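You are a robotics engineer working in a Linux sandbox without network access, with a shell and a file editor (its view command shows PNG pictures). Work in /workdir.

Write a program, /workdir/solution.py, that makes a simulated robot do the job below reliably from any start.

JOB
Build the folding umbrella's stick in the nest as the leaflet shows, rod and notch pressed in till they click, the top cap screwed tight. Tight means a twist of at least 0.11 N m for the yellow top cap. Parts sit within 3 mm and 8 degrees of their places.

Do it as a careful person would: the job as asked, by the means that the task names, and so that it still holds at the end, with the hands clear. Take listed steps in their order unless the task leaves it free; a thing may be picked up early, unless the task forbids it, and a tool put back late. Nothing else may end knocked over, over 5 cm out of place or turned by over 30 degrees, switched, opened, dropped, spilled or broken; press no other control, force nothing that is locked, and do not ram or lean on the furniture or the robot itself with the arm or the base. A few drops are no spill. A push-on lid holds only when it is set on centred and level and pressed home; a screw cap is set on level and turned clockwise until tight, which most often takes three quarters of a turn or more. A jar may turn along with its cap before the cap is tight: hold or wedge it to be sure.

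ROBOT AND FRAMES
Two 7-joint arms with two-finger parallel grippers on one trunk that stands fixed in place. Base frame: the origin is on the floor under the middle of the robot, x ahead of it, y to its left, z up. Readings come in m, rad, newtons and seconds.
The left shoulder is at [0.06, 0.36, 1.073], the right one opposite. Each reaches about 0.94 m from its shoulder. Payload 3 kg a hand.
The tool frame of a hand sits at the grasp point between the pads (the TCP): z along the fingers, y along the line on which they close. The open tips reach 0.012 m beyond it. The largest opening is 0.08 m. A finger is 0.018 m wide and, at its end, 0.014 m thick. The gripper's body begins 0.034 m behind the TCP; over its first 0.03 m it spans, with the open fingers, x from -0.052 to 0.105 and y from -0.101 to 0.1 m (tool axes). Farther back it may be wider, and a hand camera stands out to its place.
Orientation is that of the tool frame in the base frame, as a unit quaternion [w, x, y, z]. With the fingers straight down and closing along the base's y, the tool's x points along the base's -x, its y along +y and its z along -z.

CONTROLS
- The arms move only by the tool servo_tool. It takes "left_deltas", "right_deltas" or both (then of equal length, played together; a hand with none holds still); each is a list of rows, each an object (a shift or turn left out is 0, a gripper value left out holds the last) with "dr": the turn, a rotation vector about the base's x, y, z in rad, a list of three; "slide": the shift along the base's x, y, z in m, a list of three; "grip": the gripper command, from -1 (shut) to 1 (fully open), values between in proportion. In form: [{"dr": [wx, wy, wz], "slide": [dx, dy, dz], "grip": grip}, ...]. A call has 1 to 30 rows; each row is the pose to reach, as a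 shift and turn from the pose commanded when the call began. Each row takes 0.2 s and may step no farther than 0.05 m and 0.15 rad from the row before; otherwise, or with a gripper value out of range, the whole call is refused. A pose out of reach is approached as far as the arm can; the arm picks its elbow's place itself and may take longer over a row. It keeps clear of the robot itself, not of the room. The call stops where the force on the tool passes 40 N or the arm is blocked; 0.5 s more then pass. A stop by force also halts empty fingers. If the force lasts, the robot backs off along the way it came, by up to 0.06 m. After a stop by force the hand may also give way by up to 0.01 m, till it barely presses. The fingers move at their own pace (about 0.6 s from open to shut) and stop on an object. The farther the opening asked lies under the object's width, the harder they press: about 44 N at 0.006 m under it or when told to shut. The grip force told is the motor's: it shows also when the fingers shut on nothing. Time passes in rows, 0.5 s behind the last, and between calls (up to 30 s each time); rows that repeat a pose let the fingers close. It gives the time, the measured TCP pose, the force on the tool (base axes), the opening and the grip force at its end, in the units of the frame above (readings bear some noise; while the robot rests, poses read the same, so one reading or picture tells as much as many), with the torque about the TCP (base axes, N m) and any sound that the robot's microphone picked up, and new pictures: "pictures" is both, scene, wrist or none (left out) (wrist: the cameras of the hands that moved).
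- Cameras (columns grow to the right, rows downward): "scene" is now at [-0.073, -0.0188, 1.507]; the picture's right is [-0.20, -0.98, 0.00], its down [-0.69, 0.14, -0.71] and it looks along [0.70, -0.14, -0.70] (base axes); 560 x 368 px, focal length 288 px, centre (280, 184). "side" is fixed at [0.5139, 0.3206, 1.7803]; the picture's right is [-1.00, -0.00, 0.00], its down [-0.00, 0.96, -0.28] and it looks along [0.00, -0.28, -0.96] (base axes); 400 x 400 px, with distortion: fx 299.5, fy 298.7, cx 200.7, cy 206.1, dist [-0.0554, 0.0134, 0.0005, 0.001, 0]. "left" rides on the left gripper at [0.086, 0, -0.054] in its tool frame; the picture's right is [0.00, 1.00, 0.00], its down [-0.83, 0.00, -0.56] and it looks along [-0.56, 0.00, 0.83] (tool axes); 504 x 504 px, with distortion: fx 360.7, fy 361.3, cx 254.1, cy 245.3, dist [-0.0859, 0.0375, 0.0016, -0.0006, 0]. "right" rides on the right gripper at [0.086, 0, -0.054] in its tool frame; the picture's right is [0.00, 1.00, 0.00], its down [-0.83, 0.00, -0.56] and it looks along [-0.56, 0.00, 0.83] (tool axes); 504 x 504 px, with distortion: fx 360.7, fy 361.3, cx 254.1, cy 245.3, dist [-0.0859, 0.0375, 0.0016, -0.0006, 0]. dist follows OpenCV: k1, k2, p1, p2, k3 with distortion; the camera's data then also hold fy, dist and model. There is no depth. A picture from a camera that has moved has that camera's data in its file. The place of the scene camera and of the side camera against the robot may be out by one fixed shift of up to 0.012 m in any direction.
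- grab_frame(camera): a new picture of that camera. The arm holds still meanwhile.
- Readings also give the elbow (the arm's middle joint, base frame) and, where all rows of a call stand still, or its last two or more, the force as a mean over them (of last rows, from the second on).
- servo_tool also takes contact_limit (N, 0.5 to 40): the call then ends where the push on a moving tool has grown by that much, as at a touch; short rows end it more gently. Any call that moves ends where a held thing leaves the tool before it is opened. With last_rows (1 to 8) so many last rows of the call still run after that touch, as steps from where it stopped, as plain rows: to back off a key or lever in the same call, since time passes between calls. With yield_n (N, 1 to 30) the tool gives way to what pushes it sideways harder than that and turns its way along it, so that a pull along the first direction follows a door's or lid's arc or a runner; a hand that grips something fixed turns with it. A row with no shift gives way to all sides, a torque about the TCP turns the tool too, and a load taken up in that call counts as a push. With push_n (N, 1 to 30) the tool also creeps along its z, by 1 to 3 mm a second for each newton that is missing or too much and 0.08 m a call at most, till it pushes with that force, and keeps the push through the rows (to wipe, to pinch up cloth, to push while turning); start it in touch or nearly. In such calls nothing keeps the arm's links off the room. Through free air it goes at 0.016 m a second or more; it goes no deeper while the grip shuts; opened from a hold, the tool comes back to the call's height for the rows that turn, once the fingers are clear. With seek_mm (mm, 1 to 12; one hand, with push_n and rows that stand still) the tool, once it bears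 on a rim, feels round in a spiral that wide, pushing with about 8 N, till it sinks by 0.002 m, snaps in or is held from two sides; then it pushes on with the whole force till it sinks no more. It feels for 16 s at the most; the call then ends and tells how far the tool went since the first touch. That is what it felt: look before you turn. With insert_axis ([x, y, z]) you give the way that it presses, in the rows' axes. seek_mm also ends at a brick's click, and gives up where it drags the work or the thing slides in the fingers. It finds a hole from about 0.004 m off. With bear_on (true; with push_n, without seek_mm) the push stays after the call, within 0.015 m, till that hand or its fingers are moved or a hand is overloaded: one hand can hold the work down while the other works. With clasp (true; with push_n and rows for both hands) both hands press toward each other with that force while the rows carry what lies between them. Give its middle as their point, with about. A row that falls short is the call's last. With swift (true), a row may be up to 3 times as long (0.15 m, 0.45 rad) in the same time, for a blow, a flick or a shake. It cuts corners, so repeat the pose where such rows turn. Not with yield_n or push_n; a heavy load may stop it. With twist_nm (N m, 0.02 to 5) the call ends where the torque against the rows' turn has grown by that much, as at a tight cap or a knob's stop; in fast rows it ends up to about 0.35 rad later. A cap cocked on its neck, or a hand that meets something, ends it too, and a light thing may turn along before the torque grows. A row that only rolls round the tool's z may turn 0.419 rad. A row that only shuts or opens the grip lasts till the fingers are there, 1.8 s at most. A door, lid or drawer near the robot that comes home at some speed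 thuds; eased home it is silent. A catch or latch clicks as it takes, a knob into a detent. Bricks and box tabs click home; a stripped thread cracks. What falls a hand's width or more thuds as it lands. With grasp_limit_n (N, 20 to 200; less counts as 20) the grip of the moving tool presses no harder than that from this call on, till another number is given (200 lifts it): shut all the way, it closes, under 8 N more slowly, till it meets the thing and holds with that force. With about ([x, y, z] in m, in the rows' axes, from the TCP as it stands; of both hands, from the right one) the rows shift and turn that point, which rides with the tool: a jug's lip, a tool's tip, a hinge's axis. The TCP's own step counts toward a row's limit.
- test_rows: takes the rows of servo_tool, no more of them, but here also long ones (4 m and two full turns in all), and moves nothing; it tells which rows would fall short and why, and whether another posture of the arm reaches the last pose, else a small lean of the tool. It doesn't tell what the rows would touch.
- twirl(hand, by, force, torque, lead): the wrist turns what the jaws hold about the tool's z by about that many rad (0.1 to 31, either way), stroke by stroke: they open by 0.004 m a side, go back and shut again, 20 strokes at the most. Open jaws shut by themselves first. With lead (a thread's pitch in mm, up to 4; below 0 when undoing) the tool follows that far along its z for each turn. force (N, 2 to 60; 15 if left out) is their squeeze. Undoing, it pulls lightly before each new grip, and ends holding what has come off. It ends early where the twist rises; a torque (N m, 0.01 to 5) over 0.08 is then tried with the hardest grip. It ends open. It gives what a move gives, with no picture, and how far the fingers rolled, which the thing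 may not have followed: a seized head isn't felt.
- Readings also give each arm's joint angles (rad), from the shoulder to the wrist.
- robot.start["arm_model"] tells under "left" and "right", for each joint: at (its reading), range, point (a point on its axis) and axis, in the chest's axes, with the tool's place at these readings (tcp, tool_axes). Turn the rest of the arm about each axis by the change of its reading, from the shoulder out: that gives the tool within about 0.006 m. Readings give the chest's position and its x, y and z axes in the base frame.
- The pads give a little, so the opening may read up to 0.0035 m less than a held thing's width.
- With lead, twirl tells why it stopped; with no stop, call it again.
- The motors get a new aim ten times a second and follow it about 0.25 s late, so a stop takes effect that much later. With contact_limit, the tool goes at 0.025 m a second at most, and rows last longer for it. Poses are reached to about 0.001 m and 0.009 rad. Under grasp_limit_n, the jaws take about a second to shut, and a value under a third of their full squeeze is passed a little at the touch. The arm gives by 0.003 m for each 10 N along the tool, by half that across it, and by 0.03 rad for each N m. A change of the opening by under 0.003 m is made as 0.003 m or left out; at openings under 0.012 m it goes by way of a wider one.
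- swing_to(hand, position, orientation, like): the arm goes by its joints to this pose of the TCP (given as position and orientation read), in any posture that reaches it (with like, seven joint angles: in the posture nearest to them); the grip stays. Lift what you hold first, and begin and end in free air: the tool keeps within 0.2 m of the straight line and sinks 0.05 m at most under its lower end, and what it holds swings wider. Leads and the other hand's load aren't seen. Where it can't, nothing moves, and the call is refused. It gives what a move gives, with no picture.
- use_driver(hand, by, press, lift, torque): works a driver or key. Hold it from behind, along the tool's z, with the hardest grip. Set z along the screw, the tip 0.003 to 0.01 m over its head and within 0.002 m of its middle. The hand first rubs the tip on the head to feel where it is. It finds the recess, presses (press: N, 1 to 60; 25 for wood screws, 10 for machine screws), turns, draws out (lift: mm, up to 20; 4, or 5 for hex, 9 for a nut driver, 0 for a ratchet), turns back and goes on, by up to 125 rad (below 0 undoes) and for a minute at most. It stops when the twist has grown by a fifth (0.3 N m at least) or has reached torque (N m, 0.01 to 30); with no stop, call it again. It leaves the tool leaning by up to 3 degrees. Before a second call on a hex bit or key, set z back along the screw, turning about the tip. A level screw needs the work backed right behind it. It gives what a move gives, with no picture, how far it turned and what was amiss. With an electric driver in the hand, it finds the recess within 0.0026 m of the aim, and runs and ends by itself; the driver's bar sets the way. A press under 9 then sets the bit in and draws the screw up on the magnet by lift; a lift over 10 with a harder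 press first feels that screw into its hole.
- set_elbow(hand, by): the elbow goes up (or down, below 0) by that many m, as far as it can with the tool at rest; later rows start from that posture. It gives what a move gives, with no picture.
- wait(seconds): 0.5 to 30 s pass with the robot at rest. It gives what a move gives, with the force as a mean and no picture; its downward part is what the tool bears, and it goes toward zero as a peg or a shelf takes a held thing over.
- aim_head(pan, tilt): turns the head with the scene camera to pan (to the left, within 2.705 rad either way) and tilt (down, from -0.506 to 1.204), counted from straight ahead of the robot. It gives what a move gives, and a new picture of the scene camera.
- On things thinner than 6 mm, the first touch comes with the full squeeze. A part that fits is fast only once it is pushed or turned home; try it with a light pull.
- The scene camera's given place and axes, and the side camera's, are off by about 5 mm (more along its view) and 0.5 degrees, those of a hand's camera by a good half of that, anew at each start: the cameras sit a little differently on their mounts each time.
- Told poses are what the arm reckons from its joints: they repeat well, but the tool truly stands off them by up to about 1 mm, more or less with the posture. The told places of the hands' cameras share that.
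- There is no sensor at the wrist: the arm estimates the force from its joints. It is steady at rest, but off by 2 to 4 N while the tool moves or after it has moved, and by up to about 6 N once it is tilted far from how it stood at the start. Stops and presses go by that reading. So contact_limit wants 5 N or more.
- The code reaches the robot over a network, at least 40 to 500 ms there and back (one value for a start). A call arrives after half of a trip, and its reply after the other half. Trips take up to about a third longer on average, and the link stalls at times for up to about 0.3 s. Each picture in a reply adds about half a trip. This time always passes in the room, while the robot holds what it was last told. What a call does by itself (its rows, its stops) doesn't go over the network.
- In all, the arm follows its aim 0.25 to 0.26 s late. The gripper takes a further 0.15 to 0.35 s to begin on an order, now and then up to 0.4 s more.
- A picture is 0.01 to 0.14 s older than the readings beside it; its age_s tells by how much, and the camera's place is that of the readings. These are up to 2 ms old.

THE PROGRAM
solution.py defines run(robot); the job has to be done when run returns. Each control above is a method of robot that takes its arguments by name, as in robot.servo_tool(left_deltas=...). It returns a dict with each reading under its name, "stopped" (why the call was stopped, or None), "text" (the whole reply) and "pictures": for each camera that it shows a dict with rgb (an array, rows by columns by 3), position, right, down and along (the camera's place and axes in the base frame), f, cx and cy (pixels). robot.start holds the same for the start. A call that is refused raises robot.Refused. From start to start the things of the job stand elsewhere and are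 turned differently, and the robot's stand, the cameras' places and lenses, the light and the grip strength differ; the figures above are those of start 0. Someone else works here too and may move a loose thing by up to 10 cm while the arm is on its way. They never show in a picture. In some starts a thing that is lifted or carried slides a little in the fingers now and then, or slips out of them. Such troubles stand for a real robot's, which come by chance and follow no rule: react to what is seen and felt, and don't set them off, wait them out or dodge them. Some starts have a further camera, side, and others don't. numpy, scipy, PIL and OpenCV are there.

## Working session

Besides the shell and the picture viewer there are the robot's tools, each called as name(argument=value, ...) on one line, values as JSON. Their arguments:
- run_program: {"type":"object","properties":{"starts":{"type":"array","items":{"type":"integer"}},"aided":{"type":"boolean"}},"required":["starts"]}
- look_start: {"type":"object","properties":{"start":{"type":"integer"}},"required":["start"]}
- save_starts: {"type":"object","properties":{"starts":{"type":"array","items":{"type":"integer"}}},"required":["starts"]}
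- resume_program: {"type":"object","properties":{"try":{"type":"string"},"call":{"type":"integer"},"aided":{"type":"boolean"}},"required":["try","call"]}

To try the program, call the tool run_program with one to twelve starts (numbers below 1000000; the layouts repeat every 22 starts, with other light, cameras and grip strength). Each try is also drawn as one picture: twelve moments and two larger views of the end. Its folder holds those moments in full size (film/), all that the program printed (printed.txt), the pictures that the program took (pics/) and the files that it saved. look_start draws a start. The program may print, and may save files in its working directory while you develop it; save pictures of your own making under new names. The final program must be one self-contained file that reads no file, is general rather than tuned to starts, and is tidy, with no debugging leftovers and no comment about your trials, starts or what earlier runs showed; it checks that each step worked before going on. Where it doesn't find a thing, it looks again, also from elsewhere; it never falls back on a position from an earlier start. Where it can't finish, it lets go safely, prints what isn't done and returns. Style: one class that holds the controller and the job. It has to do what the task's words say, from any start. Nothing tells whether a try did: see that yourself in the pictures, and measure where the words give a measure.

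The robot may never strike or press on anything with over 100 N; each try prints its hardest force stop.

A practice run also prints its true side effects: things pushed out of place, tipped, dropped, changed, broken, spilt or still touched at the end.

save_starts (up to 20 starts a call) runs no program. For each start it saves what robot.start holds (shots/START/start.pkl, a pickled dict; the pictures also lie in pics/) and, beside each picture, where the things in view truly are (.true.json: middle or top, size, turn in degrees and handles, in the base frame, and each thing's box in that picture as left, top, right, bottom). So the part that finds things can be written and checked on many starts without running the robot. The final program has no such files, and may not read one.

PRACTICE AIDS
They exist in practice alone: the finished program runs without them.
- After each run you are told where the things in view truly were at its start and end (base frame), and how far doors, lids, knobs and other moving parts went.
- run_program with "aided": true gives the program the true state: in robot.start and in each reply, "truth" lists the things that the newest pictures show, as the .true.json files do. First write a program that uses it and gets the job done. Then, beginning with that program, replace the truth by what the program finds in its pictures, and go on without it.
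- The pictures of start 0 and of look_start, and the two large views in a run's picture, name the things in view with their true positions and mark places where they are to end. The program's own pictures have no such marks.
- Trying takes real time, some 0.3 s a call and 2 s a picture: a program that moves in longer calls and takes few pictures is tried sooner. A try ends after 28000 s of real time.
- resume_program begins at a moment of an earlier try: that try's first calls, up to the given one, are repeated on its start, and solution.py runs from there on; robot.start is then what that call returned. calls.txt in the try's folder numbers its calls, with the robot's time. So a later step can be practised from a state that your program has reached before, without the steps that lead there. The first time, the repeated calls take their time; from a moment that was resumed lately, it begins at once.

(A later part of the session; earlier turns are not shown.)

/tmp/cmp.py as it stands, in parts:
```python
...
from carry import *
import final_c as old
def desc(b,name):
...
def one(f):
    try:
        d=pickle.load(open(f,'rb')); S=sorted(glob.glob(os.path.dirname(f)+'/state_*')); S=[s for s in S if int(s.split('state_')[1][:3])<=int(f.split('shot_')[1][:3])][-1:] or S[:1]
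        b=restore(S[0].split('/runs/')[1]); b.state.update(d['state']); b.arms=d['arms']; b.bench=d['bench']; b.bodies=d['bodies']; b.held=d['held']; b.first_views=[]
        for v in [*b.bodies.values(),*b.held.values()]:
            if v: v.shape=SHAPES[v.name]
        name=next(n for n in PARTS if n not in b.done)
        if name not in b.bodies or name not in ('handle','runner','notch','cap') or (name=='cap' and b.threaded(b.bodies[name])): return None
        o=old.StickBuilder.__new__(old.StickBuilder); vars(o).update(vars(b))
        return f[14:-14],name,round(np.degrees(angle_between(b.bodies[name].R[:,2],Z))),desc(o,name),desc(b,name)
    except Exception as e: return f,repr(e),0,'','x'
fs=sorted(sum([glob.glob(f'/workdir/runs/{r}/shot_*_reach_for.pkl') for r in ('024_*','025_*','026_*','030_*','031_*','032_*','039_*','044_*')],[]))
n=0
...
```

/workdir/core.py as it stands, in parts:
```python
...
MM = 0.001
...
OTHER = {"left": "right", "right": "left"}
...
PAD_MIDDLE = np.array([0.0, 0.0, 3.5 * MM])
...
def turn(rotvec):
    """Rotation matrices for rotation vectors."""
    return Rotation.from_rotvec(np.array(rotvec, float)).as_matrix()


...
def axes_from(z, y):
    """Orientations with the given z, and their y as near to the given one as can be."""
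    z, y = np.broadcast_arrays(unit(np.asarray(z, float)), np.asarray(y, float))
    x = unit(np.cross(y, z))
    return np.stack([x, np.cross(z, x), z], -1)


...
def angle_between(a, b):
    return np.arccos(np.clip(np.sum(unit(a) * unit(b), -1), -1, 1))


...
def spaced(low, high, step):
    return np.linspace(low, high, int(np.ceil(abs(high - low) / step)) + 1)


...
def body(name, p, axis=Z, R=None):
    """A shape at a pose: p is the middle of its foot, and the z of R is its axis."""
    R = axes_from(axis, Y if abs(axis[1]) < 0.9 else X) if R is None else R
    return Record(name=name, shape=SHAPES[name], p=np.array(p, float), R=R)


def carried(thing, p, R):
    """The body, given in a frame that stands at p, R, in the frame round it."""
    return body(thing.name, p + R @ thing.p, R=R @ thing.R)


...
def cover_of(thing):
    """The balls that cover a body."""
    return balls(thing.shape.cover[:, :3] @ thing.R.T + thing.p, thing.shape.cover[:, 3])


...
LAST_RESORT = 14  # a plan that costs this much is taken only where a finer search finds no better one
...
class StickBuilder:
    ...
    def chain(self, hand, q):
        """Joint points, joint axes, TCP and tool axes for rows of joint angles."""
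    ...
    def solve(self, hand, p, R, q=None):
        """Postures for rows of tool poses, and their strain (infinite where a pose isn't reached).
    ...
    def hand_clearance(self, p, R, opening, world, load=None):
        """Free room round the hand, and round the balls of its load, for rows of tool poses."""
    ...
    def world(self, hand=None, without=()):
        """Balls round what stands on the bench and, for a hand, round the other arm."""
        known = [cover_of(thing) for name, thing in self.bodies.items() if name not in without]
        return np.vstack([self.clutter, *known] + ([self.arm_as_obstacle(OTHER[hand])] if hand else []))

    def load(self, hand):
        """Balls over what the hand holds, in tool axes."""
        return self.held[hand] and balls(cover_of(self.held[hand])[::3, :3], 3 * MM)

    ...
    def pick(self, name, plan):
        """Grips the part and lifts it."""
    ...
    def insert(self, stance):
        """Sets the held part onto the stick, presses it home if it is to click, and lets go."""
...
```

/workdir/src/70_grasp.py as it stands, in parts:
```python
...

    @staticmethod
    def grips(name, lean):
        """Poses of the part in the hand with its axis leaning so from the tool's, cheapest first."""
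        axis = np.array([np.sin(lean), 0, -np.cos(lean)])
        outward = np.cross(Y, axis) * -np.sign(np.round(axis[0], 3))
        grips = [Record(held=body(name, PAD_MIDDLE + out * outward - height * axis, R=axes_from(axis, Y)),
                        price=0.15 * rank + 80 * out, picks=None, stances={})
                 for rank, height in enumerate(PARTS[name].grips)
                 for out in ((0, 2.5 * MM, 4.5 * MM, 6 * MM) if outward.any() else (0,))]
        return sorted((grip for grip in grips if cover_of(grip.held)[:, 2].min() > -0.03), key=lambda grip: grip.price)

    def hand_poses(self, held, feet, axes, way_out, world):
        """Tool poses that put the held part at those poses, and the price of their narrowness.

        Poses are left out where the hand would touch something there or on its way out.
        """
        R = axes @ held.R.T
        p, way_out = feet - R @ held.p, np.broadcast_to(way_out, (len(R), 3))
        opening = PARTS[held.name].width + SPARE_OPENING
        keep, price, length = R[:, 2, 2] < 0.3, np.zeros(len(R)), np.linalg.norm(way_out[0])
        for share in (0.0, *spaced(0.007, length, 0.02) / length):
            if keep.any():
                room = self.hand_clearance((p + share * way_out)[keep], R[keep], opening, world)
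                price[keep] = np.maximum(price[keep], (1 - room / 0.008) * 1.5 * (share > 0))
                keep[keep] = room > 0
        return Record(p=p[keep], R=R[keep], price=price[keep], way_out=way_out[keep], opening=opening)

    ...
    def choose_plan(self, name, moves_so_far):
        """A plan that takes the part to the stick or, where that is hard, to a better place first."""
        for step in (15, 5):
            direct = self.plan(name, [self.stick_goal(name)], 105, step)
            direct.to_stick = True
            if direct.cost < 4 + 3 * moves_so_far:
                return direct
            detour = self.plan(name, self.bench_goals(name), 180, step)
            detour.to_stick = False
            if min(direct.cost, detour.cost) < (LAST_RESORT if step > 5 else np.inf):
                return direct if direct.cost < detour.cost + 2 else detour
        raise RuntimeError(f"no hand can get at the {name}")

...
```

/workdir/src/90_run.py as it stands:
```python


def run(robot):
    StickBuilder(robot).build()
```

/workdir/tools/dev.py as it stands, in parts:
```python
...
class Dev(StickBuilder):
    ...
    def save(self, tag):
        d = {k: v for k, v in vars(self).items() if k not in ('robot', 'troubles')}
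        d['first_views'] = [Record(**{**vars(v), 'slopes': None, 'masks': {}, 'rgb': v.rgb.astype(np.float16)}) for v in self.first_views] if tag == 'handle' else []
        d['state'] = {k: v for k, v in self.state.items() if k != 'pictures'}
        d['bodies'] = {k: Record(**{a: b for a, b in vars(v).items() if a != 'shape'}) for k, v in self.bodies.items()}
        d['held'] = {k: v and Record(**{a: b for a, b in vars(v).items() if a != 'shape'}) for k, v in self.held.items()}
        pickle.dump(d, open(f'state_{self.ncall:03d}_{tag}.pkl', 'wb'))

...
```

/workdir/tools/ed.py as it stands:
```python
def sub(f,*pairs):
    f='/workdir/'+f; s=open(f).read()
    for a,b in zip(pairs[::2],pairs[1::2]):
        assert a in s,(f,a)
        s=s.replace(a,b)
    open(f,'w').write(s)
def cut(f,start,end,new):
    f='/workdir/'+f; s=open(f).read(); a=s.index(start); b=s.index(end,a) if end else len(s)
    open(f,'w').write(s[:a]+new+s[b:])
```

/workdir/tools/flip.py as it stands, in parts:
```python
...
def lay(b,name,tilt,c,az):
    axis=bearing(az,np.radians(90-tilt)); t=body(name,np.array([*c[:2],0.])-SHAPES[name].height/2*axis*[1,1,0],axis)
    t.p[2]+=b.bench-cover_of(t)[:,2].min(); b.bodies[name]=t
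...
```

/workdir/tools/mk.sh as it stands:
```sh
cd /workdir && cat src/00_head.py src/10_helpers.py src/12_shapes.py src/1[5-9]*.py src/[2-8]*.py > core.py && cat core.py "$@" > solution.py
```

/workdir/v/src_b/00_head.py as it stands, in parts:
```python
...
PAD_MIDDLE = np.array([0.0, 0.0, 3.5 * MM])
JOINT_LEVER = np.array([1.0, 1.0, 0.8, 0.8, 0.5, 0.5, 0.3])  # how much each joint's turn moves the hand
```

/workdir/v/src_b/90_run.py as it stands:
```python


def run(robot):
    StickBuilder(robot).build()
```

```bash
cd /workdir && export OMP_NUM_THREADS=1 OPENBLAS_NUM_THREADS=1; sh tools/mk.sh src/90_run.py; cat > /tmp/a.py <<'E'
import sys; sys.path.insert(0,'/workdir/tools')
from flip import *
import core
for f in sorted(glob.glob('/workdir/shots/*/start.pkl'))[:0]: pass
P=np.array([[*pickle.load(open(f,'rb'))['chest position'],np.array(pickle.load(open(f,'rb'))['chest axes'])[0,1]] for f in glob.glob('/workdir/shots/*/start.pkl')]); print(len(P),P.min(0),P.max(0))
for path in ('063_start70/state_*_located.pkl','026_start4/state_*_handle.pkl'):
    b=load(glob.glob('/workdir/runs/'+path)[0])
    if 'start4' in path: b.bodies['handle']=body('handle',[.79414,-.00982,.72045])
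    t=b.bodies['handle']; world=b.world(without=['handle']); print(path,t.p,np.degrees(angle_between(t.R[:,2],Z)),b.bench,b.arms['right'].point[1],b.bodies['silver tube'].p,len(b.clutter))
    cl=b.clutter[1:]; d=np.linalg.norm(cl[:,:2]-t.p[:2],axis=1); print('clutter within 12cm',(d<.12).sum(),'max h',(cl[d<.12,2]-b.bench).max(), 'near',cl[np.argsort(d)[:4]])
    for nm,w in (('all',world),('noclutter',world[len(b.clutter):])):
      for out in (0,-3,-6):
        row=[]
        for lean in (0,2.5,5,7.5,10,12.5,15,20):
            L=np.radians(lean); axis=np.array([np.sin(L),0,-np.cos(L)]); outward=-np.cross(Y,axis); best=(np.inf,0,0)
            for h in (35,43):
                held=body('handle',PAD_MIDDLE+out*MM*outward-h*MM*axis,R=axes_from(axis,Y))
                axes=turn(np.outer(np.radians(np.arange(0,360,2.5)),Z)); R=axes@held.R.T; p=t.p-R@held.p
                room=np.min([b.hand_clearance(p+s*Z,R,.042,w) for s in (0,.007,.028,.05)],0)
                for hand in OTHER:
                    ok=room>-.004
                    if not ok.any(): continue
                    q,s=b.solve(hand,p[ok],R[ok]); 
                    for k in np.flatnonzero(np.isfinite(s)):
                        if best[0]==np.inf or room[ok][k]>best[1]: best=(s[k],room[ok][k],q[k,3])
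            row.append(f'{lean}:'+('-' if best[0]==np.inf else f's{best[0]:.1f} r{best[1]*1000:.1f} q{best[2]:.2f}'))
        print(nm,out,*row,sep=' | ')
E
python3 /tmp/a.py
```

```text
126 [-0.    -0.     1.073 -0.   ] [0.    0.    1.073 0.   ]
063_start70/state_*_located.pkl [ 0.795 -0.011  0.721] 0.3208237514403009 0.7206212901187369 [ 0.06  -0.36   1.073] [ 0.724 -0.011  0.733] 2523
clutter within 12cm 18 max h 0.018000000000000016 near [[ 0.86  -0.08   0.739  0.004]
 [ 0.852 -0.088  0.731  0.004]
 [ 0.844 -0.096  0.731  0.004]
 [ 0.868 -0.08   0.731  0.004]]
all | 0 | 0:- | 2.5:- | 5:s2.6 r2.5 q0.63 | 7.5:s0.7 r-1.0 q0.79 | 10:s1.2 r-3.9 q0.74 | 12.5:- | 15:- | 20:-
all | -3 | 0:- | 2.5:- | 5:s4.0 r3.9 q0.56 | 7.5:s1.1 r2.0 q0.75 | 10:s1.9 r-0.9 q0.68 | 12.5:s0.5 r-3.8 q0.81 | 15:- | 20:-
all | -6 | 0:- | 2.5:- | 5:- | 7.5:s1.9 r5.0 q0.69 | 10:s3.4 r2.0 q0.59 | 12.5:s1.2 r-1.1 q0.74 | 15:s0.3 r-3.9 q0.84 | 20:-
noclutter | 0 | 0:- | 2.5:- | 5:s2.6 r2.5 q0.63 | 7.5:s0.7 r-1.0 q0.79 | 10:s1.2 r-3.9 q0.74 | 12.5:- | 15:- | 20:-
noclutter | -3 | 0:- | 2.5:- | 5:s4.0 r3.9 q0.56 | 7.5:s1.1 r2.0 q0.75 | 10:s1.9 r-0.9 q0.68 | 12.5:s0.5 r-3.8 q0.81 | 15:- | 20:-
noclutter | -6 | 0:- | 2.5:- | 5:- | 7.5:s1.9 r5.0 q0.69 | 10:s3.4 r2.0 q0.59 | 12.5:s1.2 r-1.1 q0.74 | 15:s0.3 r-3.9 q0.84 | 20:-
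026_start4/state_*_handle.pkl [ 0.794 -0.01   0.72 ] 0.0 0.7203963640771275 [ 0.06  -0.36   1.073] [ 0.723 -0.011  0.732] 2533
clutter within 12cm 16 max h 0.03400000000000003 near [[ 0.852 -0.088  0.738  0.004]
 [ 0.844 -0.096  0.738  0.004]
 [ 0.868 -0.08   0.754  0.004]
 [ 0.86  -0.088  0.73   0.004]]
all | 0 | 0:- | 2.5:- | 5:s3.0 r3.2 q0.61 | 7.5:s0.7 r-0.3 q0.79 | 10:s1.0 r-3.2 q0.75 | 12.5:- | 15:- | 20:-
all | -3 | 0:- | 2.5:- | 5:- | 7.5:s1.2 r2.7 q0.73 | 10:s1.7 r-0.3 q0.70 | 12.5:s0.5 r-3.2 q0.82 | 15:- | 20:-
all | -6 | 0:- | 2.5:- | 5:- | 7.5:s2.1 r5.7 q0.67 | 10:s2.9 r2.6 q0.62 | 12.5:s1.1 r-0.5 q0.75 | 15:s0.3 r-3.5 q0.85 | 20:-
noclutter | 0 | 0:- | 2.5:- | 5:s3.0 r3.2 q0.61 | 7.5:s0.7 r-0.3 q0.79 | 10:s1.0 r-3.2 q0.75 | 12.5:- | 15:- | 20:-
noclutter | -3 | 0:- | 2.5:- | 5:- | 7.5:s1.2 r2.7 q0.73 | 10:s1.7 r-0.3 q0.70 | 12.5:s0.5 r-3.2 q0.82 | 15:- | 20:-
noclutter | -6 | 0:- | 2.5:- | 5:- | 7.5:s2.1 r5.7 q0.67 | 10:s2.9 r2.6 q0.62 | 12.5:s1.1 r-0.5 q0.75 | 15:s0.3 r-3.5 q0.85 | 20:-
```

```bash
cd /workdir && export OMP_NUM_THREADS=1 OPENBLAS_NUM_THREADS=1; cat > /tmp/b.py <<'E'
import sys; sys.path.insert(0,'/workdir/tools')
from flip import *
b=load(glob.glob('/workdir/runs/063_start70/state_*_located.pkl')[0])
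for h in OTHER:
    a=b.arms[h]; P=a.point; print(h,P,a.tcp, np.linalg.norm(P[3]-P[1]),np.linalg.norm(P[5]-P[3]),np.linalg.norm(P[6]-P[5]),np.linalg.norm(a.tcp-P[6]),(a.tcp-P[5])@a.tool[:,2],(a.tcp-P[6])@a.tool)
    for q4 in (.56,.6,.7,.8,.9,1.):
        q=a.at.copy(); q[3]=q4; pts=b.chain(h,q[None])[0][0]; print(q4,round(np.linalg.norm(pts[5]-pts[1]),4),end=' | ')
    print()
rel=[]
for s in range(22):
    T={}
    for f in glob.glob(f'/workdir/shots/{s}/**/*.true.json',recursive=True):
        d=json.load(open(f)); d=d if isinstance(d,list) else d.get('things',d)
        for t in d: T[t['name']]=t
    c=(np.array(T['silver tube']['centre'])+T['black tube']['centre'])/2; c[0]-=.04
    print(s,c[:2].round(3),[(n.split()[-1][:3],*((np.array(T[n]['centre'])-c)[:2]*1000).round().astype(int).tolist()) for n in ('yellow handle','blue runner','grey notch','yellow top cap') if n in T])
    rel+=[(np.array(T[n]['centre'])-c)[:2] for n in ('yellow handle','blue runner','grey notch','yellow top cap') if n in T]
np.save('/workdir/rel.npy',np.array(rel))
E
python3 /tmp/b.py
```

```text
left [[0.06  0.36  1.073]
 [0.06  0.36  1.073]
 [0.086 0.358 1.388]
 [0.168 0.35  1.381]
 [0.519 0.315 1.21 ]
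 [0.519 0.315 1.21 ]
 [0.607 0.306 1.103]] [0.607 0.306 1.003] 0.3266185703006368 0.3926846762969113 0.13862701869258245 0.10000009999995409 0.20703769568074284 [0.  0.  0.1]
0.56 0.7185 | 0.6 0.7177 | 0.7 0.7145 | 0.8 0.7094 | 0.9 0.7027 | 1.0 0.6941 | 
right [[ 0.06  -0.36   1.073]
 [ 0.06  -0.36   1.073]
 [ 0.029 -0.365  1.387]
 [ 0.109 -0.345  1.396]
 [ 0.448 -0.264  1.215]
 [ 0.448 -0.264  1.215]
 [ 0.534 -0.244  1.108]] [ 0.534 -0.244  1.008] 0.3265952542578474 0.39281838661741075 0.13849238358155727 0.10000009999995386 0.2069393455034227 [-0.  -0.   0.1]
0.56 0.7186 | 0.6 0.7178 | 0.7 0.7146 | 0.8 0.7095 | 0.9 0.7028 | 1.0 0.6942 | 
0 [ 0.717 -0.186] [('han', -143, -126), ('run', -25, -93), ('not', 12, -167), ('cap', -154, 26)]
1 [0.74 0.  ] [('han', 8, -179), ('run', 108, -112), ('not', -100, 113), ('cap', 113, -19)]
2 [ 0.64 -0.15] [('han', 119, 87), ('run', -67, 142), ('not', 108, -39), ('cap', -100, 13)]
3 [ 0.639 -0.207] [('han', -76, 168), ('run', 14, -170), ('not', -1, 158), ('cap', 48, 136)]
4 [ 0.684 -0.041] [('han', 111, 31), ('run', -20, -144), ('not', -42, 159), ('cap', -117, -4)]
5 [ 0.645 -0.176] [('han', 109, 153), ('run', 93, -24), ('not', -109, -91), ('cap', -122, 127)]
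6 [ 0.69 -0.2 ] [('han', -118, -107), ('run', -29, 49), ('not', -39, 177), ('cap', 103, 25)]
7 [ 0.695 -0.115] [('han', 99, 41), ('run', 47, 145), ('not', -86, 49), ('cap', 21, -119)]
8 [0.71  0.008] [('han', -19, -171), ('run', -91, 47), ('not', -119, -89), ('cap', 50, -176)]
9 [ 0.66  -0.051] [('han', 43, 154), ('run', 73, -87), ('not', -44, -171), ('cap', -124, -160)]
10 [ 0.765 -0.159] [('han', -144, -41), ('run', 26, -148), ('not', -100, 63), ('cap', -73, -143)]
11 [ 0.69 -0.05] [('han', -109, 30), ('run', 88, 44), ('not', 50, 141), ('cap', 41, -147)]
12 [ 0.692 -0.103] [('han', 15, -107), ('run', 96, -73), ('not', 85, 17), ('cap', -90, -7)]
13 [0.64 0.  ] [('han', -4, 141), ('run', -34, -140), ('not', 106, -117), ('cap', -116, 100)]
14 [ 0.714 -0.215] [('han', -132, 26), ('run', 87, 49), ('not', 14, 137), ('cap', -55, -136)]
15 [ 0.652 -0.185] [('han', -25, -107), ('run', 46, -195), ('not', 92, 40), ('cap', 39, 149)]
16 [ 0.66  -0.081] [('han', 98, 19), ('run', 1, -144), ('not', -140, -142), ('cap', -111, 7)]
17 [0.74 0.  ] [('han', -79, 166), ('run', 106, -113), ('not', -104, -108), ('cap', 28, -173)]
18 [ 0.761 -0.152] [('han', -120, -9), ('run', -52, -166), ('not', -142, -102), ('cap', 71, -129)]
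19 [ 0.642 -0.198] [('han', -41, -177), ('run', 96, -73), ('not', 86, 98), ('cap', -117, 73)]
20 [ 0.64 -0.15] [('han', 11, -170), ('run', 100, 116), ('not', -111, 100), ('cap', 89, 42)]
21 [ 0.69 -0.05] [('han', 89, 136), ('run', -97, -136), ('not', -97, 109), ('cap', 95, -74)]
```

```bash
cd /workdir && python3 - <<'E'
import sys; sys.path.insert(0,'tools')
from ed import *
sub('src/00_head.py','JOINT_LEVER =','''WRIST = 0.207, 0.088  # the wrist circles round the tool's axis this far behind the TCP, at this radius
FULL_STRETCH = 0.717  # from shoulder to wrist
JOINT_LEVER =''')
sub('src/20_arm.py','''    @staticmethod
    def arm_balls(''','''    def within_reach(self, p, R):
        """For rows of tool poses, whether an arm is long enough for them."""
        offsets = np.array([arm.point[1] for arm in self.arms.values()])[:, None] - p + WRIST[0] * R[:, :, 2]
        along, across = np.sum(offsets * R[:, :, 2], 2), np.linalg.norm(np.cross(offsets, R[:, :, 2]), axis=2)
        return np.hypot(along, across - WRIST[1]).min(0) < FULL_STRETCH

    @staticmethod
    def arm_balls(''')
sub('src/70_grasp.py','''price=0.15 * rank + 80 * out,''','''price=0.15 * rank + 80 * abs(out),''',
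'''for out in ((0, 2.5 * MM, 4.5 * MM, 6 * MM) if outward.any() else (0,))]''','''for out in (MM * np.array([0, 2.5, -3, 4.5, -5.5, 6]) if outward.any() else (0,))]''',
'''        Poses are left out where the hand would touch something there or on its way out.
''','''        Poses are left out where they are out of reach, or the hand would touch something there or on its way out.
''',
'''        keep, price, length = R[:, 2, 2] < 0.3, np.zeros(len(R)), np.linalg.norm(way_out[0])
''','''        keep = (R[:, 2, 2] < 0.3) & self.within_reach(p, R)
        price, length = np.zeros(len(R)), np.linalg.norm(way_out[0])
''',
'for step in (15, 5):','for step in (15, 3.75):','(LAST_RESORT if step > 5 else np.inf)','(LAST_RESORT if step == 15 else np.inf)')
E
sh tools/mk.sh src/90_run.py
cat > tools/monte.py <<'E'
import sys; sys.path.insert(0,'/workdir/tools'); sys.path.insert(0,'/workdir/v')
from flip import *
def desc(b,name):
    b.random=np.random.default_rng(0); t0=time.time()
    try: r=b.choose_plan(name,0)
    except RuntimeError: return f'NONE {time.time()-t0:.0f}s'
    if r is None: return f'NONE {time.time()-t0:.0f}s'
    end=carried(r.held,r.put.p,r.put.R); tl=np.degrees(angle_between(end.R[:,2],Z))
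    return f"{r.hand[0]} c{r.cost:.1f} ({r.pick.cost:.1f}) lean{np.degrees(np.arctan2(r.held.R[0,2],-r.held.R[2,2])):.1f} foot{(r.held.p[[0,2]]*1000).round(0)} "+('STICK' if r.to_stick else f"->{tl:.0f} gap{(cover_of(end)[:,2].min()-b.bench)*1000:.0f}")+f' {time.time()-t0:.0f}s'
def real(a):
    b=load(glob.glob('/workdir/runs/'+a[0])[0])
    if a[1]: b.bodies['handle']=body('handle',a[1])
    return a[0],desc(b,'handle')
def trial(seed):
    rng=np.random.default_rng(seed); fs=sorted(glob.glob('/workdir/runs/0[2-4]*/state_*_handle.pkl')); fs=[f for f in fs if f[14:17]>='024']; rel=np.load('/workdir/rel.npy'); rel=rel[rel[:,0]>.06] if BEHIND else rel
    while True:
        f=fs[rng.integers(len(fs))]; b=load(f); c=b.bodies['board'].p[:2]+rel[rng.integers(len(rel))]+rng.normal(0,.005,2)
        tilt=0 if rng.random()<.75 else 90
        lay(b,'handle',tilt,c,rng.uniform(0,6.3)); w=b.world(without=['handle'])
        if c[0]<.855 and (cdist(cover_of(b.bodies['handle'])[:,:3],w[:,:3])-w[:,3]).min()>.004 and np.any(np.abs((np.append(c,0)-b.bodies['board'].p)@b.bodies['board'].R)[:2]>[.08,.13]): break
    return seed,f[14:26],tilt,c.round(3),((c-b.bodies['board'].p[:2])*1000).round(),desc(b,'handle')
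BEHIND=True
if __name__=='__main__':
    if sys.argv[1]=='real':
        for s in mp.Pool(2).imap(real,[('063_start70/state_*_located.pkl',None),('026_start4/state_*_handle.pkl',[.79414,-.00982,.72045])]): print(*s,flush=True)
    else:
        for s in mp.Pool(2).imap(trial,range(int(sys.argv[1]),int(sys.argv[2]))): print(*s,flush=True)
E
export OMP_NUM_THREADS=1 OPENBLAS_NUM_THREADS=1; python3 tools/monte.py real; timeout 480 python3 tools/monte.py 0 30
```

```text
063_start70/state_*_located.pkl r c3.0 (1.9) lean-7.5 foot[ 1. 43.] ->0 gap1 470s
026_start4/state_*_handle.pkl r c2.9 (2.0) lean11.2 foot[-11.  32.] ->0 gap1 425s
Still running in the background as job /tmp/bash_jobs.1000/ec22d43ba4fc (pid 12454).
```

```bash
cd /workdir && kill -- -$(cat /tmp/bash_jobs.1000/ec22d43ba4fc/pid); cat /tmp/bash_jobs.1000/ec22d43ba4fc/stdout; python3 - <<'E'
import sys; sys.path.insert(0,'tools')
from ed import *
sub('src/70_grasp.py','''        for share in (0.0, *spaced(0.007, length, 0.02) / length):
            if keep.any():
                room = self.hand_clearance((p + share * way_out)[keep], R[keep], opening, world)
''','''        for share, thinning in itertools.product((0.0, *spaced(0.007, length, 0.02) / length), (23, 1)):
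            if keep.any():
                room = self.hand_clearance((p + share * way_out)[keep], R[keep], opening, world[::thinning])
''')
E
sh tools/mk.sh src/90_run.py; export OMP_NUM_THREADS=1 OPENBLAS_NUM_THREADS=1; cat > /tmp/p.py <<'E'
import sys; sys.path.insert(0,'/workdir/tools')
from monte import *
import cProfile,pstats
pr=cProfile.Profile(); pr.enable(); print(real(('063_start70/state_*_located.pkl',None))); pr.disable(); pstats.Stats(pr).sort_stats('cumtime').print_stats(14)
E
python3 /tmp/p.py | cut -c1-150; uptime
```

```text
063_start70/state_*_located.pkl r c3.0 (1.9) lean-7.5 foot[ 1. 43.] ->0 gap1 470s
026_start4/state_*_handle.pkl r c2.9 (2.0) lean11.2 foot[-11.  32.] ->0 gap1 425s
('063_start70/state_*_located.pkl', 'r c3.0 (1.9) lean-7.5 foot[ 1. 43.] ->0 gap1 70s')
         3696493 function calls (3696477 primitive calls) in 70.454 seconds

   Ordered by: cumulative time
   List reduced from 339 to 14 due to restriction <14>

   ncalls  tottime  percall  cumtime  percall filename:lineno(function)
        1    0.000    0.000   70.454   70.454 /workdir/tools/monte.py:10(real)
        1    0.000    0.000   70.445   70.445 /workdir/tools/monte.py:3(desc)
        1    0.027    0.027   70.439   70.439 /workdir/core.py:1346(choose_plan)
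        4    0.494    0.123   69.104   17.276 /workdir/core.py:1274(plan)
     5903    3.084    0.001   60.715    0.010 /workdir/core.py:1241(hand_poses)
     6154   33.637    0.005   51.485    0.008 /workdir/core.py:448(hand_clearance)
    49354    7.959    0.000    7.959    0.000 {built-in method numpy._core._multiarray_umath.c_einsum}
      194    0.261    0.001    4.706    0.024 /workdir/core.py:1230(grips)
     6154    4.041    0.001    4.041    0.001 {method 'at' of 'numpy.ufunc' objects}
     5903    0.919    0.000    3.874    0.001 /workdir/core.py:423(within_reach)
     6748    0.178    0.000    3.297    0.000 /workdir/core.py:72(axes_from)
       17    0.000    0.000    3.083    0.181 /workdir/core.py:1271(stance)


 20:46:22 up 14:08,  0 users,  load average: 2.82, 2.11, 1.56
```

```bash
cd /workdir && export OMP_NUM_THREADS=1 OPENBLAS_NUM_THREADS=1; timeout 570 python3 tools/monte.py 0 40
```

```text
0 039_start510 0 [ 0.791 -0.011] [108.  29.] r c3.7 (2.7) lean7.5 foot[-9. 33.] ->0 gap1 81s
1 025_start15/ 0 [ 0.748 -0.26 ] [ 96. -75.] r c0.3 (0.2) lean0.0 foot[ 0. 34.] STICK 2s
2 039_start571 0 [0.789 0.079] [ 99. 128.] l c0.5 (0.3) lean0.0 foot[ 0. 34.] STICK 1s
3 039_start505 0 [0.796 0.04 ] [106.  89.] l c3.3 (0.2) lean45.0 foot[-17.  29.] STICK 8s
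4 039_start22/ 0 [ 0.805 -0.037] [ 88. 144.] l c1.7 (0.4) lean45.0 foot[-21.  25.] STICK 4s
5 039_start505 0 [0.789 0.061] [100. 110.] l c1.1 (0.8) lean0.0 foot[ 0. 39.] STICK 3s
6 030_start19/ 0 [ 0.757 -0.329] [ 115. -130.] r c0.3 (0.2) lean0.0 foot[ 0. 34.] STICK 1s
7 044_start38/ 0 [ 0.753 -0.048] [93. 39.] r c1.7 (1.2) lean0.0 foot[ 0. 39.] STICK 37s
8 030_start19/ 0 [ 0.751 -0.167] [110.  32.] r c0.4 (0.2) lean0.0 foot[ 0. 34.] STICK 1s
9 030_start17/ 90 [0.842 0.108] [101. 108.] NONE 27s
10 025_start3/s 0 [ 0.751 -0.242] [112. -35.] r c0.3 (0.2) lean0.0 foot[ 0. 34.] STICK 1s
11 025_start15/ 0 [ 0.767 -0.218] [115. -33.] r c0.4 (0.2) lean0.0 foot[ 0. 34.] STICK 2s
12 039_start505 0 [ 0.8   -0.171] [ 110. -122.] r c1.7 (0.2) lean-30.0 foot[22. 41.] STICK 8s
13 039_start510 0 [ 0.784 -0.016] [101.  24.] r c2.4 (1.4) lean-7.5 foot[ 8. 42.] ->0 gap1 63s
14 025_start6/s 0 [ 0.796 -0.314] [ 106. -114.] r c0.4 (0.2) lean0.0 foot[ 0. 34.] STICK 2s
15 044_start41/ 0 [ 0.753 -0.235] [111. -35.] r c0.5 (0.2) lean0.0 foot[ 0. 39.] STICK 1s
16 030_start20/ 0 [ 0.751 -0.264] [ 111. -114.] r c0.4 (0.2) lean0.0 foot[ 0. 34.] STICK 1s
17 044_start41/ 0 [ 0.741 -0.181] [99. 18.] r c0.9 (0.2) lean-15.0 foot[ 8. 32.] STICK 2s
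18 039_start505 90 [ 0.798 -0.022] [108.  28.] r c5.3 (2.9) lean90.0 foot[-39.   6.] ->15 gap1 6s
19 025_start6/s 0 [ 0.781 -0.061] [ 92. 138.] r c0.5 (0.3) lean0.0 foot[ 0. 34.] STICK 2s
20 039_start535 0 [ 0.803 -0.082] [109.  32.] r c2.2 (2.1) lean0.0 foot[ 0. 34.] ->0 gap1 11s
21 026_start4/s 0 [ 0.787 -0.123] [104. -82.] r c1.5 (0.2) lean-30.0 foot[15. 29.] STICK 4s
22 025_start3/s 0 [ 0.739 -0.275] [100. -68.] r c0.3 (0.2) lean0.0 foot[ 0. 34.] STICK 1s
23 026_start4/s 90 [ 0.793 -0.155] [ 109. -113.] r c2.9 (0.2) lean90.0 foot[-39.   8.] ->15 gap1 13s
24 039_start22/ 0 [ 0.826 -0.2  ] [108. -19.] r c0.6 (0.4) lean0.0 foot[ 0. 34.] STICK 1s
25 030_start5/s 0 [ 0.755 -0.146] [110.  28.] r c0.8 (0.6) lean0.0 foot[ 0. 34.] STICK 1s
26 030_start20/ 0 [ 0.746 -0.268] [ 106. -118.] r c0.4 (0.2) lean0.0 foot[ 0. 34.] STICK 1s
27 025_start6/s 0 [ 0.785 -0.266] [ 95. -67.] r c0.4 (0.2) lean0.0 foot[ 0. 34.] STICK 1s
28 039_start510 0 [ 0.782 -0.005] [99. 35.] r c5.3 (4.2) lean-3.8 foot[ 6. 42.] ->0 gap1 38s
29 044_start38/ 0 [ 0.773 -0.106] [113. -20.] r c0.5 (0.2) lean0.0 foot[ 0. 34.] STICK 1s
30 025_start1/s 0 [0.854 0.147] [113. 148.] l c1.5 (0.5) lean-15.0 foot[11. 32.] STICK 2s
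31 031_start21/ 90 [ 0.803 -0.16 ] [ 112. -111.] r c3.0 (0.4) lean90.0 foot[-39.  10.] ->15 gap1 8s
32 039_start535 0 [ 0.808 -0.083] [114.  31.] r c3.5 (2.9) lean0.0 foot[ 0. 47.] ->0 gap1 6s
33 039_start535 0 [ 0.787 -0.184] [ 93. -71.] r c1.0 (0.2) lean-15.0 foot[ 8. 32.] STICK 2s
34 039_start571 0 [0.805 0.042] [115.  91.] l c3.3 (1.8) lean30.0 foot[-10.  32.] STICK 6s
35 030_start5/s 90 [ 0.746 -0.286] [ 101. -112.] r c3.0 (0.7) lean90.0 foot[-39.   6.] ->15 gap1 8s
36 031_start0/s 0 [ 0.812 -0.211] [ 94. -29.] r c1.2 (1.0) lean0.0 foot[ 0. 34.] STICK 2s
37 025_start3/s 0 [ 0.743 -0.326] [ 104. -120.] r c0.3 (0.2) lean0.0 foot[ 0. 34.] STICK 1s
38 026_start14/ 0 [ 0.831 -0.187] [116.  29.] r c1.3 (1.1) lean0.0 foot[ 0. 34.] STICK 1s
39 025_start6/s 0 [ 0.787 -0.083] [ 98. 116.] r c0.7 (0.4) lean0.0 foot[ 0. 39.] STICK 1s
```

```bash
cd /workdir && export OMP_NUM_THREADS=1 OPENBLAS_NUM_THREADS=1; cp solution.py v/final_e.py; sed -i "s/import final_c as old/import final_d as old/; s/ or name not in ('handle','runner','notch','cap')//; s/for r in ('024_\*','025_\*','026_\*','030_\*','031_\*','032_\*','039_\*','044_\*')/for r in ('025_*','026_*','030_*','031_*','039_*','044_*')/" /tmp/cmp.py; python3 /tmp/cmp.py > /tmp/cmp.txt 2>&1; cat /tmp/cmp.txt
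```

```text
Still running in the background as job /tmp/bash_jobs.1000/c3bc94550038 (pid 12537).
```

```bash
cat /tmp/cmp.txt | cut -c1-190
```

```text
025_start1/shot_030 | handle | 0 | r c1.0 lean0 foot[ 0. 34.] ->0 gap1 | l c3.4 lean60 foot[-35.  29.] STICK
025_start1/shot_068 | handle | 0 | r c1.0 lean0 foot[ 0. 34.] ->0 gap1 | l c3.4 lean60 foot[-35.  29.] STICK
025_start1/shot_203 | runner | 78 | r c7.9 lean105 foot[-30.  -5.] ->90 gap1 | r c7.3 lean90 foot[-31.   8.] ->30 gap1
025_start3/shot_179 | notch | 139 | l c11.2 lean150 foot[-11.  -3.] ->90 gap5 | l c10.8 lean135 foot[-4. -8.] ->90 gap5
026_start14/shot_170 | notch | 4 | r c2.0 lean-15 foot[ 4. 20.] STICK | r c1.6 lean-15 foot[10. 18.] STICK
026_start4/shot_030 | handle | 0 | r c5.7 lean5 foot[-3. 33.] ->0 gap1 | r c2.9 lean11 foot[-11.  32.] ->0 gap1
030_start12/shot_162 | notch | 5 | r c1.9 lean30 foot[-8. 18.] STICK | r c1.5 lean-15 foot[ 9. 16.] STICK
030_start7/shot_031 | handle | 0 | r c1.6 lean0 foot[ 0. 34.] ->0 gap1 | r c1.5 lean-4 foot[ 2. 33.] ->0 gap1
039_start510/shot_030 | handle | 0 | r c5.8 lean5 foot[-3. 33.] ->0 gap1 | r c2.9 lean11 foot[-11.  32.] ->0 gap1
039_start535/shot_033 | handle | 0 | r c1.6 lean0 foot[ 0. 34.] ->0 gap1 | r c1.5 lean-4 foot[ 2. 33.] ->0 gap1
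039_start535/shot_043 | handle | 0 | r c1.7 lean10 foot[-5. 33.] STICK | r c2.0 lean15 foot[-14.  36.] STICK
232 compared
```

```bash
cd /workdir && sh tools/mk.sh src/90_run.py && cmp solution.py v/final_e.py; awk 'length>120' solution.py; diff v/final_d.py solution.py; md5sum solution.py
```

```text
52a53,54
> WRIST = 0.207, 0.088  # the wrist circles round the tool's axis this far behind the TCP, at this radius
> FULL_STRETCH = 0.717  # from shoulder to wrist
420a423,428
>     def within_reach(self, p, R):
>         """For rows of tool poses, whether an arm is long enough for them."""
>         offsets = np.array([arm.point[1] for arm in self.arms.values()])[:, None] - p + WRIST[0] * R[:, :, 2]
>         along, across = np.sum(offsets * R[:, :, 2], 2), np.linalg.norm(np.cross(offsets, R[:, :, 2]), axis=2)
>         return np.hypot(along, across - WRIST[1]).min(0) < FULL_STRETCH
> 
1228c1236
<                         price=0.15 * rank + 80 * out, picks=None, stances={})
---
>                         price=0.15 * rank + 80 * abs(out), picks=None, stances={})
1230c1238
<                  for out in ((0, 2.5 * MM, 4.5 * MM, 6 * MM) if outward.any() else (0,))]
---
>                  for out in (MM * np.array([0, 2.5, -3, 4.5, -5.5, 6]) if outward.any() else (0,))]
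1236c1244
<         Poses are left out where the hand would touch something there or on its way out.
---
>         Poses are left out where they are out of reach, or the hand would touch something there or on its way out.
1241,1242c1249,1251
<         keep, price, length = R[:, 2, 2] < 0.3, np.zeros(len(R)), np.linalg.norm(way_out[0])
<         for share in (0.0, *spaced(0.007, length, 0.02) / length):
---
>         keep = (R[:, 2, 2] < 0.3) & self.within_reach(p, R)
>         price, length = np.zeros(len(R)), np.linalg.norm(way_out[0])
>         for share, thinning in itertools.product((0.0, *spaced(0.007, length, 0.02) / length), (23, 1)):
1244c1253
<                 room = self.hand_clearance((p + share * way_out)[keep], R[keep], opening, world)
---
>                 room = self.hand_clearance((p + share * way_out)[keep], R[keep], opening, world[::thinning])
1339c1348
<         for step in (15, 5):
---
>         for step in (15, 3.75):
1346c1355
<             if min(direct.cost, detour.cost) < (LAST_RESORT if step > 5 else np.inf):
---
>             if min(direct.cost, detour.cost) < (LAST_RESORT if step == 15 else np.inf):
287b4b8c277d6edffa62cdab0b8b6670  solution.py
```

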